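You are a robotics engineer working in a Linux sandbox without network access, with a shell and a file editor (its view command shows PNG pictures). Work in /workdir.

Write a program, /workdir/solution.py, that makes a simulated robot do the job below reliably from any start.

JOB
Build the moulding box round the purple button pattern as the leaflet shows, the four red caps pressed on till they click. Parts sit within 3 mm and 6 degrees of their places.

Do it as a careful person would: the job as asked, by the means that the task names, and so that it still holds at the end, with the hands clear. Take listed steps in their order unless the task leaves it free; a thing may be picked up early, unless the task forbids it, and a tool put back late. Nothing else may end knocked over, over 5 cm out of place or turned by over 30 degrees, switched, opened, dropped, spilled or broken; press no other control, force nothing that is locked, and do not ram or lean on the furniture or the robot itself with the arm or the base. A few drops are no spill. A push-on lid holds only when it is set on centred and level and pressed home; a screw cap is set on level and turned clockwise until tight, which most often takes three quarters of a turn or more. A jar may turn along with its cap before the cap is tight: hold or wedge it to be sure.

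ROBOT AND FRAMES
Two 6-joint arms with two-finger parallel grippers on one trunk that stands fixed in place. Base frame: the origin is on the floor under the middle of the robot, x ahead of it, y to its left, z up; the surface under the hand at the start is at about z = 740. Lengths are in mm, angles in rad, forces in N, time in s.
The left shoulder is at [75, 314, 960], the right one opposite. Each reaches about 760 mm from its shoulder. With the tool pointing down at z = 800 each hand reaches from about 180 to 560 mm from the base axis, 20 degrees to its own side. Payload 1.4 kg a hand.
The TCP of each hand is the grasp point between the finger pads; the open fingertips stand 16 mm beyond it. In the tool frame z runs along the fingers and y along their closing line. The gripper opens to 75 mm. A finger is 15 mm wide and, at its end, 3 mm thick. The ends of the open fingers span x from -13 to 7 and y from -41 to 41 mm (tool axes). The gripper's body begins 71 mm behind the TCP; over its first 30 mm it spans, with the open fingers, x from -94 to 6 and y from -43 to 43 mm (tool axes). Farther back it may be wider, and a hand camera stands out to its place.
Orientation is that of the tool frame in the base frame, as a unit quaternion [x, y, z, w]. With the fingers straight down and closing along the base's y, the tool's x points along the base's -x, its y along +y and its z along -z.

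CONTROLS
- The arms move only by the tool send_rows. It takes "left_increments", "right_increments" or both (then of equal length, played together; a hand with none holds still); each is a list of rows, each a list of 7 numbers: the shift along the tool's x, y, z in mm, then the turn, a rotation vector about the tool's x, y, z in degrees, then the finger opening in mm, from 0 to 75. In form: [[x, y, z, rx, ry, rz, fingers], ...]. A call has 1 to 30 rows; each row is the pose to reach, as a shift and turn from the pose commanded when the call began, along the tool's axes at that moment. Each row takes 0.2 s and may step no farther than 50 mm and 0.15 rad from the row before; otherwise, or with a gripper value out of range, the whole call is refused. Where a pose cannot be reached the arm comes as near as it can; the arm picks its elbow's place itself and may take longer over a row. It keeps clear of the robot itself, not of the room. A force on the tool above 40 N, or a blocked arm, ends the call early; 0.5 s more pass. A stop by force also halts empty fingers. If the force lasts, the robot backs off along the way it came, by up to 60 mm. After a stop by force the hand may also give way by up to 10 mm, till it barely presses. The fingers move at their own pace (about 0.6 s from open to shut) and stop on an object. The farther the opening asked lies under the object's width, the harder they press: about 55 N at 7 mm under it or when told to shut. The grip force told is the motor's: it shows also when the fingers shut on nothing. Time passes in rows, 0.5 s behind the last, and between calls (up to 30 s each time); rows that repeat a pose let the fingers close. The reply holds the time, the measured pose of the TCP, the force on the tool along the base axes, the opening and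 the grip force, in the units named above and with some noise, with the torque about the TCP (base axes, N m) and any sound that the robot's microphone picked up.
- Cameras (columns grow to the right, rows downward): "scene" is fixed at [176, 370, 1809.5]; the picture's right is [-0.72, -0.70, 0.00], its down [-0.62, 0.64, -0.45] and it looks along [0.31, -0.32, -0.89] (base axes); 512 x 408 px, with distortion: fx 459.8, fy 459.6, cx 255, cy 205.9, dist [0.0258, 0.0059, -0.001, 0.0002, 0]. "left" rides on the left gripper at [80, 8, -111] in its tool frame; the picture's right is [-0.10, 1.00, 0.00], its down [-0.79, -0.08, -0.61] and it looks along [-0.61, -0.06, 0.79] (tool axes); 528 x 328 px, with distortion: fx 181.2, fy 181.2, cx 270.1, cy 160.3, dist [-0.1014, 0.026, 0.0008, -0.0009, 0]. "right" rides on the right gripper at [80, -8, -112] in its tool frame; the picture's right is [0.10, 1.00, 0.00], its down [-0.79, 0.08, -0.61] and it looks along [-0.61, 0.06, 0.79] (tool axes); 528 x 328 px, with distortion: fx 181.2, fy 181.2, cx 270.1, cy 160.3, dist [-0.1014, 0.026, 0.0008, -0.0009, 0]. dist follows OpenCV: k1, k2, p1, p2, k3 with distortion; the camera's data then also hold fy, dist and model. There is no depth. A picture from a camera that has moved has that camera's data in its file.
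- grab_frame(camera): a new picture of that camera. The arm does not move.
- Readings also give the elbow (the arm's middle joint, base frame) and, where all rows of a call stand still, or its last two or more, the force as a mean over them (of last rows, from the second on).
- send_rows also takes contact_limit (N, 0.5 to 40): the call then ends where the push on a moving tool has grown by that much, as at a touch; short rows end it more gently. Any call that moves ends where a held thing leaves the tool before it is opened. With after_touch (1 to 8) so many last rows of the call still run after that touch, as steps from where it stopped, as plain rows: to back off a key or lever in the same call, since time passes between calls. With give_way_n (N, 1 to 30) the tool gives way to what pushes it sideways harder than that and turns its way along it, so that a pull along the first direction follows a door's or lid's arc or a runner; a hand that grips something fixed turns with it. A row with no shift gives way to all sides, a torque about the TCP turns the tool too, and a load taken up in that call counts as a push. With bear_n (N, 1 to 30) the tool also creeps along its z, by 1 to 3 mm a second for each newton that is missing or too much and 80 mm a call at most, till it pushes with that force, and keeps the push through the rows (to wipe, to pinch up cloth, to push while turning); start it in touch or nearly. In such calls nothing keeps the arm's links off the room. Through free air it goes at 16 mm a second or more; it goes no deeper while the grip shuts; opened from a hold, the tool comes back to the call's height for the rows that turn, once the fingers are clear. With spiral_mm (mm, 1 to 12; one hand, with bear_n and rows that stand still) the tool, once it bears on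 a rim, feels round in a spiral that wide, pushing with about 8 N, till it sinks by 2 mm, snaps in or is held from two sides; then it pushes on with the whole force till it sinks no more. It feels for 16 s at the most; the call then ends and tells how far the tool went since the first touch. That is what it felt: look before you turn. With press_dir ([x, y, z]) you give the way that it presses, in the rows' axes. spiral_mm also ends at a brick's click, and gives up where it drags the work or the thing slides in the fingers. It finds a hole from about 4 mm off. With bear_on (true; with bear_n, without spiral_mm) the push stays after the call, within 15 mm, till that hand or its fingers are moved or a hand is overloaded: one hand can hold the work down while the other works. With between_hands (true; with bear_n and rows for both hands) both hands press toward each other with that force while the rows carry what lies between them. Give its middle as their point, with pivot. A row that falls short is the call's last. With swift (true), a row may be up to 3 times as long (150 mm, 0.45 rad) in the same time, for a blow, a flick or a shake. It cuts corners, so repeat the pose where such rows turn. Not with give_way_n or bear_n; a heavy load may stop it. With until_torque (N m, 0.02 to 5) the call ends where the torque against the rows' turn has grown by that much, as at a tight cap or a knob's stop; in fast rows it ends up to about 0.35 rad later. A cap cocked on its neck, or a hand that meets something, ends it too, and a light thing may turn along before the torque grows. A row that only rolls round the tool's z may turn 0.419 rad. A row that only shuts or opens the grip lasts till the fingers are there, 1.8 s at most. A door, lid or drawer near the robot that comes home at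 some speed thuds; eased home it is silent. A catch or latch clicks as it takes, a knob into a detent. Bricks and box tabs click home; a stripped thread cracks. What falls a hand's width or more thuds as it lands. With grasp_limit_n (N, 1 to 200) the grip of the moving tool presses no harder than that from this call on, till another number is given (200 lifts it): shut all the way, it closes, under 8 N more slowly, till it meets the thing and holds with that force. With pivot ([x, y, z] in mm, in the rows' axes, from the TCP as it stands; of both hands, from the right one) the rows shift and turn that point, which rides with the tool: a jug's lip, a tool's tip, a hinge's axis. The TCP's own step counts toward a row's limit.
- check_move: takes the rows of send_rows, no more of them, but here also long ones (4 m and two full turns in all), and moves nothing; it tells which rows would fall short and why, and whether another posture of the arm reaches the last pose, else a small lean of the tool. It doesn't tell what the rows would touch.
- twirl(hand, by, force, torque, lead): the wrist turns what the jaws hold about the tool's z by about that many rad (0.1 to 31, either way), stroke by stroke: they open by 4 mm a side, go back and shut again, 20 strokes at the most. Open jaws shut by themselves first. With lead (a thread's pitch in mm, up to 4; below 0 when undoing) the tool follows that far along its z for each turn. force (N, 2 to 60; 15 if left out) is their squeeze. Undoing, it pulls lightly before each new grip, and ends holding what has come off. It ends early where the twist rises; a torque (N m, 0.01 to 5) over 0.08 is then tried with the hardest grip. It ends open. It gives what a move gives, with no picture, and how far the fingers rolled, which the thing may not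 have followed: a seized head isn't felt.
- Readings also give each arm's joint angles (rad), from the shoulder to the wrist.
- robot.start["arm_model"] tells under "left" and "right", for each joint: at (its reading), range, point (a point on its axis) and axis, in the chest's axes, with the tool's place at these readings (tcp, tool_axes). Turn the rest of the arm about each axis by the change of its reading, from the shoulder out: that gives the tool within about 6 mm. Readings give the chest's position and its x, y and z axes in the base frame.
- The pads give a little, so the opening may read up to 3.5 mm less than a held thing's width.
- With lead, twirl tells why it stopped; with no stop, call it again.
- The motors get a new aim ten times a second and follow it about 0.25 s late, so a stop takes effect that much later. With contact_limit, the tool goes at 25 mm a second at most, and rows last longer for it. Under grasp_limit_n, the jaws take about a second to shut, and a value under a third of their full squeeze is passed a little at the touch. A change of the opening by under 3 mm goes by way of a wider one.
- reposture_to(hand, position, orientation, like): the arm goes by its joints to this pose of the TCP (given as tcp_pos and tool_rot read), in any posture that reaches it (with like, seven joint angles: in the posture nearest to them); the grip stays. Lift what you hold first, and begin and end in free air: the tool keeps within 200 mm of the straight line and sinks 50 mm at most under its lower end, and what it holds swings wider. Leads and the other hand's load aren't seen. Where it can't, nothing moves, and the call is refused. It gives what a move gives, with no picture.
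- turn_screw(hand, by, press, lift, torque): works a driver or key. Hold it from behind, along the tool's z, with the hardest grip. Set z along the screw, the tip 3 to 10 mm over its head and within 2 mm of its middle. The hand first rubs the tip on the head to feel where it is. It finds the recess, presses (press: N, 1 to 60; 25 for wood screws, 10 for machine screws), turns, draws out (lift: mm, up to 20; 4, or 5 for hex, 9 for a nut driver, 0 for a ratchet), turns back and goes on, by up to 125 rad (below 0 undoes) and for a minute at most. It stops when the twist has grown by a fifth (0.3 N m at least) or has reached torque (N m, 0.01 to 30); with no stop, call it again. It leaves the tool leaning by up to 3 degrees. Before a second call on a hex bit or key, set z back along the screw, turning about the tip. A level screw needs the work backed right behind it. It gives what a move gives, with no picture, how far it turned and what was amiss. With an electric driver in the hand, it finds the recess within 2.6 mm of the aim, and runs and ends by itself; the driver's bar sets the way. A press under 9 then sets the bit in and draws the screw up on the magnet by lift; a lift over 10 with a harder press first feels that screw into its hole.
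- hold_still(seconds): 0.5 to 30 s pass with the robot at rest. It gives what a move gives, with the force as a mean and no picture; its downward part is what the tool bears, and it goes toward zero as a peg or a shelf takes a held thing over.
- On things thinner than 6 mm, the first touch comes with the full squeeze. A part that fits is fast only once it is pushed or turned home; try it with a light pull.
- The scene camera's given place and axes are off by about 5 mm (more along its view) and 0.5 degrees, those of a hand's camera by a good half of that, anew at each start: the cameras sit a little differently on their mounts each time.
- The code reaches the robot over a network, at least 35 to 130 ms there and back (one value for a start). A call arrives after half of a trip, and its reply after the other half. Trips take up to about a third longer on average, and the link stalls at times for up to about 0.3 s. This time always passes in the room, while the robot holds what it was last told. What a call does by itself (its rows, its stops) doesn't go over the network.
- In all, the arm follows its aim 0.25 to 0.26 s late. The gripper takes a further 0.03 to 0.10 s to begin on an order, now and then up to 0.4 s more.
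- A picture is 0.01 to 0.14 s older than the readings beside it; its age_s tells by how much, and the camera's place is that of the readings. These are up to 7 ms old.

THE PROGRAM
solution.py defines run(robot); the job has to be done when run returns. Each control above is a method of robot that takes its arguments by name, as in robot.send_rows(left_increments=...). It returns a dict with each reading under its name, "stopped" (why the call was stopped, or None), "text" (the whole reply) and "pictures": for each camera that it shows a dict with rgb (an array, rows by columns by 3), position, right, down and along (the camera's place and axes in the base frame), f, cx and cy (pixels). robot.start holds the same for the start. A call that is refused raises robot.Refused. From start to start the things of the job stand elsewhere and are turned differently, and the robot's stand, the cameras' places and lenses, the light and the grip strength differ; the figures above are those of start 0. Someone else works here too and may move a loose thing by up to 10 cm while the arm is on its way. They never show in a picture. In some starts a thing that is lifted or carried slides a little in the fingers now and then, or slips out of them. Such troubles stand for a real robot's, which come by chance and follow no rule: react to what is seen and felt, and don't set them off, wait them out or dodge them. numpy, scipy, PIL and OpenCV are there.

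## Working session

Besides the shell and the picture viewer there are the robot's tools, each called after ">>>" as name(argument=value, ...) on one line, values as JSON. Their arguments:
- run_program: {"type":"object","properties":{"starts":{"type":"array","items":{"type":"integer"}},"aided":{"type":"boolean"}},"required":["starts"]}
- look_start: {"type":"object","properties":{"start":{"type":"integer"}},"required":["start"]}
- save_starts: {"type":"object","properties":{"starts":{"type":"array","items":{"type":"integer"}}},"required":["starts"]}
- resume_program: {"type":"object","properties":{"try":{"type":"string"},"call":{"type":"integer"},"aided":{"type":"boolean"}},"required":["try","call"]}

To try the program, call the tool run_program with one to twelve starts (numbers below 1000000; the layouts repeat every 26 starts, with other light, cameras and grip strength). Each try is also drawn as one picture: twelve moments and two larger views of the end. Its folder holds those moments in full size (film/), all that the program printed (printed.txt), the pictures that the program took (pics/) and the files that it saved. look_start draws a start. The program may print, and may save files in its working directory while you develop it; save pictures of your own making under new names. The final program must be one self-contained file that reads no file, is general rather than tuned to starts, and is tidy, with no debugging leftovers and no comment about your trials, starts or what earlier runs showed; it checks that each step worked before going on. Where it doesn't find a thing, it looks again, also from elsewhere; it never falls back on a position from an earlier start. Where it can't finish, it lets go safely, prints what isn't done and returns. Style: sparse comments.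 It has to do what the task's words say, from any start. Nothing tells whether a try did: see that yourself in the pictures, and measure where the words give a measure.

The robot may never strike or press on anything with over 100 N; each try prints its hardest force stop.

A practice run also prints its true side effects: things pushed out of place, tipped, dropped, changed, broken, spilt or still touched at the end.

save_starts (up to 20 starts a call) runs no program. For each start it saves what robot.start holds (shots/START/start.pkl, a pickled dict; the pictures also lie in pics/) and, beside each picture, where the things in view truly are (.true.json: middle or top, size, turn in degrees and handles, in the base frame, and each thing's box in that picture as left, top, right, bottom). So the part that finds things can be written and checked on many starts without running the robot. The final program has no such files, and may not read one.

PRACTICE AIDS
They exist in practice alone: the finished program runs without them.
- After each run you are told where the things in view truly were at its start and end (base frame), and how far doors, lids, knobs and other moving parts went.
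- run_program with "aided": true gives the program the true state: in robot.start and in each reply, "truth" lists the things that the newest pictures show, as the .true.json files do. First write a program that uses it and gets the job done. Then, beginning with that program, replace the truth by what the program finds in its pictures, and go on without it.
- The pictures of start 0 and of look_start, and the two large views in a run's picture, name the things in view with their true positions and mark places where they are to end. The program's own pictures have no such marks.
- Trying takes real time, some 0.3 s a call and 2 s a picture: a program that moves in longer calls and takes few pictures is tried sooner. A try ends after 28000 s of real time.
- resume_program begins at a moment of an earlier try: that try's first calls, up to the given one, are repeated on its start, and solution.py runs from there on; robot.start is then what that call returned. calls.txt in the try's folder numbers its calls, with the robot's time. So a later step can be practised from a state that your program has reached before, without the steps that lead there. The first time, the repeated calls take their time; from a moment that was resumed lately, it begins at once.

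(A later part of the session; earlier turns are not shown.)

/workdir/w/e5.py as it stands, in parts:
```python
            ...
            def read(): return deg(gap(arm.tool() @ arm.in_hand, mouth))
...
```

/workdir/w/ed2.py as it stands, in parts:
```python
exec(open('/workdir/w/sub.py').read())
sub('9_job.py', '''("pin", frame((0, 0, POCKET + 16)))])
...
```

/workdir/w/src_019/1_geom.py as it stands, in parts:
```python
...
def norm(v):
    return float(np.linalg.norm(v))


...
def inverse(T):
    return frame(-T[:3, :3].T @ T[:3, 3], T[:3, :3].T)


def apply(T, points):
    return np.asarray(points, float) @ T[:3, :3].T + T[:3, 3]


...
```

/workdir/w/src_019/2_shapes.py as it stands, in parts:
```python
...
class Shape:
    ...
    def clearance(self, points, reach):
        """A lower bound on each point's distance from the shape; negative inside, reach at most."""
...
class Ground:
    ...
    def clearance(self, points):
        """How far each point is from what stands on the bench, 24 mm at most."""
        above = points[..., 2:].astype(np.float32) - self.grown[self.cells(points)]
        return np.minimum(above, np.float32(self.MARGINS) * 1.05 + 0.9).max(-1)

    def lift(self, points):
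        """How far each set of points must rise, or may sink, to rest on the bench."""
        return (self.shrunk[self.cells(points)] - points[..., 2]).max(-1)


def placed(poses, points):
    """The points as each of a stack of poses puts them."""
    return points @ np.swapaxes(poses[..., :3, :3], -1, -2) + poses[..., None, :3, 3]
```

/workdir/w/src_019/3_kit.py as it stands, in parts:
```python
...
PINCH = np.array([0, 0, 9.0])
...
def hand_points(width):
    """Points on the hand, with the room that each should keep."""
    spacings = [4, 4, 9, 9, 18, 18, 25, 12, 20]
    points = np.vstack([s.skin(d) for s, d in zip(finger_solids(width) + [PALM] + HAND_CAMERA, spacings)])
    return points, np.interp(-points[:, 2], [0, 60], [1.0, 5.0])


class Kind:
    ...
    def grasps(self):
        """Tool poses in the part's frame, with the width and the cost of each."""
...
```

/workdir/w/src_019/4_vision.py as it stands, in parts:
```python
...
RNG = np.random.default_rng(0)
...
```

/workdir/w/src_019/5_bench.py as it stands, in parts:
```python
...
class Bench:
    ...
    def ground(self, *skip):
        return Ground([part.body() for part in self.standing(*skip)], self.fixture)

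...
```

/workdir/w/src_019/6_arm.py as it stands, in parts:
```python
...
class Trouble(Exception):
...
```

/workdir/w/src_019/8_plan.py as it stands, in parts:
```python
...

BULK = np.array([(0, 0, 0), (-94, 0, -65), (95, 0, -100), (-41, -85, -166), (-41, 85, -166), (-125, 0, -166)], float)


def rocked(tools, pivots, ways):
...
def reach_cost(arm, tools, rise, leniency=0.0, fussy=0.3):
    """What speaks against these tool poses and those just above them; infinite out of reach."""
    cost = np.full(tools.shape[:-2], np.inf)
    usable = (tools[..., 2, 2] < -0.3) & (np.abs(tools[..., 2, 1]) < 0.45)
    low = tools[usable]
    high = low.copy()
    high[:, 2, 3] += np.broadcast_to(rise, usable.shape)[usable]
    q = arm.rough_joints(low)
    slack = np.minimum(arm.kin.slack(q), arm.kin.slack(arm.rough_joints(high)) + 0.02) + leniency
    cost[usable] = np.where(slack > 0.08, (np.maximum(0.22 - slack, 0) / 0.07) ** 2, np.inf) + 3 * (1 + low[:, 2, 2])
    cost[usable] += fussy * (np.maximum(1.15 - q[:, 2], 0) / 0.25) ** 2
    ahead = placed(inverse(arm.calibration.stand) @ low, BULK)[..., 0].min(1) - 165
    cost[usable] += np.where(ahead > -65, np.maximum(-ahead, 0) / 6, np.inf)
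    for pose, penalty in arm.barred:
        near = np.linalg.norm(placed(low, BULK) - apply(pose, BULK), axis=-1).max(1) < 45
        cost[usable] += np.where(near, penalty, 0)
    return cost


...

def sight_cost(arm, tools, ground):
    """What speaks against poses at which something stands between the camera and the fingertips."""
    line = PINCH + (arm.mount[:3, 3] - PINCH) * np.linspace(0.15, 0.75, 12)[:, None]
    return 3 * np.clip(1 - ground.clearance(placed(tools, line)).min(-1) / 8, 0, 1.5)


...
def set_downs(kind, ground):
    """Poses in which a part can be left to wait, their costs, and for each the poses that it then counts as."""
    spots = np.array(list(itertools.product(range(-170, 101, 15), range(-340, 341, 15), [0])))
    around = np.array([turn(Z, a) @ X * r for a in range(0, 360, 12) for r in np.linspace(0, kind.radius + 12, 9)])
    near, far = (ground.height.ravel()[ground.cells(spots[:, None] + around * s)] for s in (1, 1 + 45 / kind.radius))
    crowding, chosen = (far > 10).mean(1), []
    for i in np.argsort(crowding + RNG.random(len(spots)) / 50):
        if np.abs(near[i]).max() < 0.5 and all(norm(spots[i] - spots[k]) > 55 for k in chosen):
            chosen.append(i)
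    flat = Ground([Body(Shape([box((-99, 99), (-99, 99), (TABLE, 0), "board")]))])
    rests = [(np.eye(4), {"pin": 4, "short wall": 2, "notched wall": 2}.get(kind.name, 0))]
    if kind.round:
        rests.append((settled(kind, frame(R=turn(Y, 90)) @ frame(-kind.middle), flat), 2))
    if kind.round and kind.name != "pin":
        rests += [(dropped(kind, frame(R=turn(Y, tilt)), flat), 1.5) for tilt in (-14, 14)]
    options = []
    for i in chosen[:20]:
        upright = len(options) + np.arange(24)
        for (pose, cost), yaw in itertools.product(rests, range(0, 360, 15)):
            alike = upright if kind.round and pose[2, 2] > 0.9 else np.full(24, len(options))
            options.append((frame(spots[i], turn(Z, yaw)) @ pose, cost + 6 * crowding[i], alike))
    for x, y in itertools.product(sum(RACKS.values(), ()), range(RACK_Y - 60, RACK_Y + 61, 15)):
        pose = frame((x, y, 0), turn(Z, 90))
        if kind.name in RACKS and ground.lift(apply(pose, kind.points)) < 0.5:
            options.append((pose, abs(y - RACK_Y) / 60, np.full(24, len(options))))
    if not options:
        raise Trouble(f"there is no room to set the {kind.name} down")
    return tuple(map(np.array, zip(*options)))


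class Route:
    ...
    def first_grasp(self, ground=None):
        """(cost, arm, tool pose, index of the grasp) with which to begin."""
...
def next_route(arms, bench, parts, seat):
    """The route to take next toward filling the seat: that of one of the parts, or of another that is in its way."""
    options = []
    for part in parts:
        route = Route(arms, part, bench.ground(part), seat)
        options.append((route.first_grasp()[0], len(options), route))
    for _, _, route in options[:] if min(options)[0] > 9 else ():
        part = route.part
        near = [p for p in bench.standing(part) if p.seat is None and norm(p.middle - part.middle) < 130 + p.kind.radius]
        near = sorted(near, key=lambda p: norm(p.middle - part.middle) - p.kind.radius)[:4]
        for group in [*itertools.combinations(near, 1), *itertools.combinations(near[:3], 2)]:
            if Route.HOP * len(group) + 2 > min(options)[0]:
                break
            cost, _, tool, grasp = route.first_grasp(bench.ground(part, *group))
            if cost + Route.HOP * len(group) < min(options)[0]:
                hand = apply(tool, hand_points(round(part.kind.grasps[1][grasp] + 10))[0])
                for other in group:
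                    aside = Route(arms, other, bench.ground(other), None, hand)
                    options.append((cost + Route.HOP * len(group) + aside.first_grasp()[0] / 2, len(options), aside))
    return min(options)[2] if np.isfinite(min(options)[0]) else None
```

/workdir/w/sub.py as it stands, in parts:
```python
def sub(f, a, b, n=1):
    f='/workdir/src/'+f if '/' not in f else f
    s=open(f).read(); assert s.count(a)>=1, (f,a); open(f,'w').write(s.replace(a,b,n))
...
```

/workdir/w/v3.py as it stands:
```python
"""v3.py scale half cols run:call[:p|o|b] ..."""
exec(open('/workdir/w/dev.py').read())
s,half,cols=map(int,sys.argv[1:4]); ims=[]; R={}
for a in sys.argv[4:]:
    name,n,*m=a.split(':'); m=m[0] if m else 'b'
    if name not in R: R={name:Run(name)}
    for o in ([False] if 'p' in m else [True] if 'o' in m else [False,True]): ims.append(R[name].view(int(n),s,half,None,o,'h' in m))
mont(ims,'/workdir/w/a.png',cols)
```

```bash
cd /workdir; grep -E "look|found|locate" runs/019_start44/trace.txt | awk -F'[][ ]' '$2>=838 && $2<=858' | cut -c1-130 | head -24; sed -n '/^\[3228 /,/^\[3251 /p' runs/019_start48/trace.txt | grep -E "settle|kick" | head -14 | cut -c1-130; python3 w/v3.py 1 0 3 019_start44:841:p 019_start44:843:p 019_start44:845:p 019_start44:849:p 019_start44:857:o 019_start44:859:p 019_start48:3217:o 019_start48:3222:o 019_start48:3237:o 2>&1 | tail -3
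```

```text
[838 1361s] look right q 0.89 225 [ 0.24 -0.68  0.42 -0.01 -0.04 -0.11] sd [0.32 0.34 0.28 0.08 0.08 0.06]
[841 1374s] look right q 0.95 175 [ 0.02 -0.39 -0.52 -0.05  0.03 -0.02] sd [0.34 0.28 0.23 0.09 0.07 0.08]
[841 1374s] found bridge [  47.11 -382.56   11.88] 89.04
[843 1378s] look right q 0.89 250 [ 0.06  0.67  1.36  0.11 -0.12  0.16] sd [0.26 0.25 0.24 0.07 0.07 0.06]
[843 1378s] found bridge [  22.55 -388.74    8.  ] 6.45
[845 1384s] look right q 0.85 349 [-0.3  -0.99  0.11 -0.04 -0.02  0.13] sd [0.41 0.19 0.38 0.06 0.07 0.06]
[845 1384s] locate bridge 0.11 [0. 0. 0. 0. 0. 0.] [  22.55 -388.74    8.  ] 6.45
[845 1384s] locate bridge 0.20 [0. 0. 0. 0. 0. 0.] [  22.55 -388.74    8.  ] 6.45
[845 1384s] locate bridge 0.35 [0. 0. 0. 0. 0. 0.] [  22.55 -388.74    8.  ] 6.45
[845 1384s] found bridge [  12.33 -420.71   11.02] 92.38
[847 1390s] look right q 0.79 172 [ 0.31  0.26  0.61  0.06 -0.08  0.06] sd [0.38 0.25 0.33 0.09 0.07 0.07]
[847 1390s] found bridge [  83.63 -394.54    6.01] 175.00
[849 1395s] look right q 0.91 125 [-0.61  0.34 -0.61 -0.06  0.08  0.08] sd [0.31 0.27 0.27 0.09 0.07 0.08]
[849 1395s] found bridge [  40.03 -387.04    4.48] 3.00
[851 1402s] look right q 0.89 215 [ 0.43  0.19 -0.37 -0.02  0.    0.03] sd [0.31 0.24 0.28 0.08 0.08 0.07]
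[851 1402s] locate bridge 0.09 [0. 0. 0. 0. 0. 0.] [  40.03 -387.04    4.48] 3.00
[851 1402s] locate bridge 0.11 [0. 0. 0. 0. 0. 0.] [  40.03 -387.04    4.48] 3.00
[851 1402s] locate bridge 0.12 [0. 0. 0. 0. 0. 0.] [  40.03 -387.04    4.48] 3.00
[851 1402s] found bridge [  28.16 -397.98    8.11] 3.90
[853 1412s] look right q 0.84 477 [-0.37 -1.33 -0.59  0.03 -0.02  0.04] sd [0.41 0.27 0.32 0.04 0.05 0.05]
[853 1412s] locate bridge 0.19 [0. 0. 0. 0. 0. 0.] [  28.16 -397.98    8.11] 3.90
[853 1412s] locate bridge 0.28 [0. 0. 0. 0. 0. 0.] [  28.16 -397.98    8.11] 3.90
[853 1412s] locate bridge 0.19 [0. 0. 0. 0. 0. 0.] [  28.16 -397.98    8.11] 3.90
[853 1412s] found bridge [  16.32 -441.17    6.51] 90.00
[3228 4200s] settle [-3.51  1.02 -0.47 -0.38  0.12  2.34]
[3229 4202s] kick [  0.     0.     0.    13.32 -12.85  -7.37] [ -0.94   0.45   0.3    8.05 -19.53 -10.06]
[3229 4202s] settle [-0.99 -0.9   0.95 -1.33 -0.89  2.22]
[3230 4203s] settle [ 0.21  1.04 -7.83  0.25 -0.05 -0.19]
[3231 4205s] settle [-0.14  1.61 -6.    0.22  0.34 -0.49]
[3232 4206s] settle [-0.37  1.53 -5.56  0.13  0.69 -0.48]
[3233 4207s] settle [-0.94  1.36 -5.43 -0.02  0.81 -0.66]
[3234 4209s] settle [-0.95  1.24 -5.06 -0.13  1.01 -0.65]
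[3235 4210s] settle [-1.07  1.28 -4.74 -0.21  1.3  -0.68]
[3236 4211s] kick [  0.     0.    13.23 -19.91 -11.94  -5.17] [ -0.16  -3.94   7.55 -11.2   -2.25  -1.52]
[3237 4211s] settle [-1.93  0.7  -4.67 -0.05  1.86 -0.59]
[3238 4213s] kick [  0.     0.    15.36 -17.64 -10.91  -8.93] [ 0.16 -3.33  7.6  -7.47 -1.48 -3.89]
[3238 4213s] settle [-1.57  0.69 -4.13 -0.21  1.91 -0.76]
[3239 4214s] kick [  0.     0.    13.23 -15.76  -9.79  -7.48] [ 0.19 -2.41  5.11 -8.79  0.16 -1.18]
```

View /workdir/w/a.png

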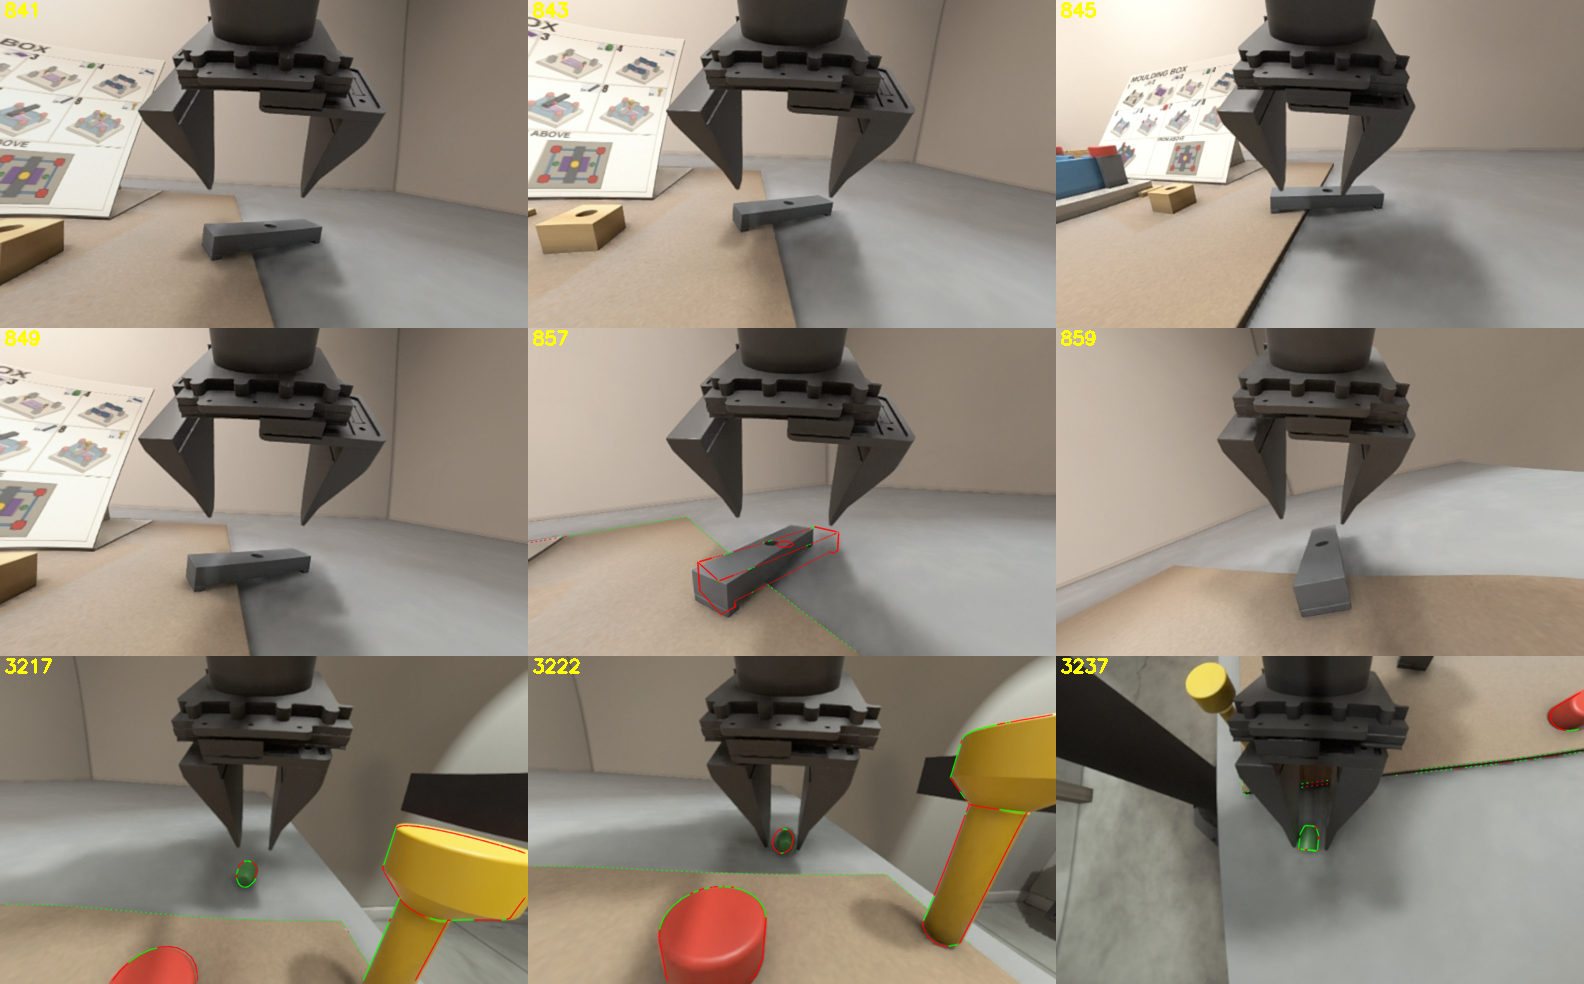

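```bash
cd /workdir; cat w/sub.py; cat > w/e1.py <<'E'
exec(open('/workdir/w/sub.py').read())
f='/workdir/src/8_plan.py'
sub(f,'''    ahead = placed(inverse(arm.calibration.stand) @ low, BULK)[..., 0].min(1) - 165
    cost[usable] += np.where(ahead > -65, np.maximum(-ahead, 0) / 6, np.inf)
''','''    bulk = placed(inverse(arm.calibration.stand) @ low, BULK)
    ahead = (bulk[..., 0] - np.interp(bulk[..., 2], *CHEST)).min(1)
    cost[usable] += np.where(ahead > 0, np.maximum(15 - ahead, 0) / 6, np.inf)
''')
sub(f,'''(-125, 0, -166)], float)
''','''(-125, 0, -166)], float)
CHEST = (885, 930), (183, 130)  # at two heights, how far ahead of the robot's middle the hand must stay
''')
sub(f,'''def sight_cost(arm, tools, ground):
    """What speaks against poses at which something stands between the camera and the fingertips."""
    line = PINCH + (arm.mount[:3, 3] - PINCH) * np.linspace(0.15, 0.75, 12)[:, None]
    return 3 * np.clip(1 - ground.clearance(placed(tools, line)).min(-1) / 8, 0, 1.5)
''','''def sight_line(arm):
    return PINCH + (arm.mount[:3, 3] - PINCH) * np.linspace(0.15, 0.75, 12)[:, None]


def sight_cost(arm, tools, ground):
    """What speaks against poses at which something stands between the camera and the fingertips."""
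    return 3 * np.clip(1 - ground.clearance(placed(tools, sight_line(arm))).min(-1) / 8, 0, 1.5)
''')
sub(f,'''ground.lift(apply(pose, kind.points)) < 0.5:''','''ground.lift(apply(pose, kind.points * [1.1, 0, 1])) < 0.5:''')
sub(f,'''    for i in np.argsort(crowding + RNG.random(len(spots)) / 50):
        if np.abs(near[i]).max() < 0.5 and all(norm(spots[i] - spots[k]) > 55 for k in chosen):
            chosen.append(i)
''','''    for i in np.argsort(crowding + RNG.random(len(spots)) / 50):
        if free[i] and all(norm(spots[i] - spots[k]) > 55 for k in chosen):
            chosen.append(i)
''')
sub(f,'''    crowding, chosen = (far > 10).mean(1), []
''','''    taken = (np.abs(near) > 0.5).mean(1)
    free, crowding, chosen = taken == taken.min(), (far > 10).mean(1) + 20 * taken, []
''')
sub(f,'''    if not options:
        raise Trouble(f"there is no room to set the {kind.name} down")
''','')
sub(f,'''            cost, _, tool, grasp = route.first_grasp(bench.ground(part, *group))''','''            cost, arm, tool, grasp = route.first_grasp(bench.ground(part, *group))''')
sub(f,'''                hand = apply(tool, hand_points(round(part.kind.grasps[1][grasp] + 10))[0])
''','''                hand = apply(tool, np.vstack([hand_points(round(part.kind.grasps[1][grasp] + 10))[0], sight_line(arm)]))
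''')
E
python3 w/e1.py && timeout 560 python3 -u w/p1.py 0 4 7 19 22 23 1 2>&1 | cut -c1-170
```

```text
def sub(f, a, b, n=1):
    f='/workdir/src/'+f if '/' not in f else f
    s=open(f).read(); assert s.count(a)>=1, (f,a); open(f,'w').write(s.replace(a,b,n))
def between(f, a, b, new):
    f='/workdir/src/'+f if '/' not in f else f
    s=open(f).read(); i=s.index(a); j=s.index(b,i) if b else len(s); open(f,'w').write(s[:i]+new+s[j:])
== layout 0 [515.  30. 749.]
pattern      [11.0] pattern w54 l lean 30 bend 2.31 j4 0.03 j5 0.04 rock 0 tw 0 -> l lean 30 bend 0.67 j4 0.04 j5 0.06 PARK [ -65. -175.    0.] 135 tilt 0
             [3.1] pattern w54 r lean 42 bend 1.58 j4 0.71 j5 1.29 rock 0 tw 0 -> r lean 42 bend 0.85 j4 -0.63 j5 -0.94 up 0 tilt 0
cone         [9.1] cone w16 l lean 24 bend 1.47 j4 -0.12 j5 -0.27 rock 0 tw 0 -> l lean 24 bend 0.70 j4 -0.11 j5 -0.25 up 0 tilt 0
cpu 74
== layout 4 [565. -20. 749.]
pattern      [6.5] pattern w54 l lean 42 bend 1.51 j4 -0.59 j5 -0.84 rock 0 tw 0 -> l lean 43 bend 0.72 j4 -0.59 j5 -1.02 up 4 tilt 8
cone         [8.9] notched wall w46 l lean 48 bend 1.22 j4 0.05 j5 0.05 rock 0 tw 0 -> l lean 48 bend 0.41 j4 0.26 j5 0.24 PARK [ -65. -205.   -0.] -120 tilt 0
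             [7.8] cone w16 l lean 42 bend 0.68 j4 -0.26 j5 -0.31 rock 0 tw 0 -> l lean 47 bend 0.94 j4 -0.20 j5 -0.19 up 1 tilt 5
cpu 55
== layout 7 [515.  30. 749.]
cone         NO ROUTE at [-210.05  143.99   -0.58] take [np.float64(4.264780115398765), np.float64(inf)] seat [1.32 0.77]
cpu 66
== layout 19 [565.  80. 749.]
cone         [8.7] cone w16 l lean 24 bend 1.54 j4 0.03 j5 0.06 rock 0 tw 0 -> l lean 24 bend 0.89 j4 -0.23 j5 -0.55 up 0 tilt 0
bridge       [8.2] bridge w30 r lean 49 bend 0.55 j4 -0.73 j5 -1.18 rock 12 tw 0 -> r lean 48 bend 0.82 j4 0.56 j5 0.60 up 0 tilt 0
cpu 39
== layout 22 [565. 130. 749.]
cone         [8.7] cone w16 l lean 24 bend 0.63 j4 -0.11 j5 -0.26 rock 0 tw 0 -> l lean 24 bend 0.83 j4 -0.36 j5 -1.01 up 0 tilt 0
cone         [17.7] cone w16 r lean 30 bend 1.10 j4 0.39 j5 -0.86 rock 0 tw 0 -> r lean 50 bend 0.61 j4 -0.64 j5 -0.67 up 1 tilt 10
bridge       [7.7] bridge w30 r lean 48 bend 1.22 j4 -0.70 j5 -0.86 rock 0 tw 0 -> r lean 49 bend 0.71 j4 0.48 j5 0.71 up 3 tilt 10
cpu 54
== layout 23 [565. -20. 749.]
cone         [13.6] cone w16 l lean 6 bend 1.11 j4 -0.10 j5 -1.40 rock 0 tw 0 -> l lean 6 bend 1.51 j4 0.09 j5 0.96 PARK [-170.  140.    0.] 30 tilt 0
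             [3.4] cone w16 r lean 30 bend 0.67 j4 0.52 j5 -1.67 rock 0 tw 0 -> r lean 30 bend 0.67 j4 -0.51 j5 1.80 up 0 tilt 0
cpu 60
== layout 1 [615.  80. 749.]
pattern      [10.0] pattern w54 l lean 36 bend 2.13 j4 0.12 j5 0.16 rock 0 tw 0 -> l lean 38 bend 0.62 j4 -0.55 j5 -1.26 up 6 tilt 12
cone         [10.2] cone w16 r lean 42 bend 1.76 j4 -0.69 j5 -1.15 rock 0 tw 0 -> r lean 42 bend 0.59 j4 -0.13 j5 -0.14 up 2 tilt 0
bridge       [7.9] bridge w30 r lean 48 bend 1.27 j4 0.41 j5 0.40 rock 0 tw 0 -> r lean 48 bend 0.57 j4 0.46 j5 0.57 up 1 tilt 5
cpu 59
```

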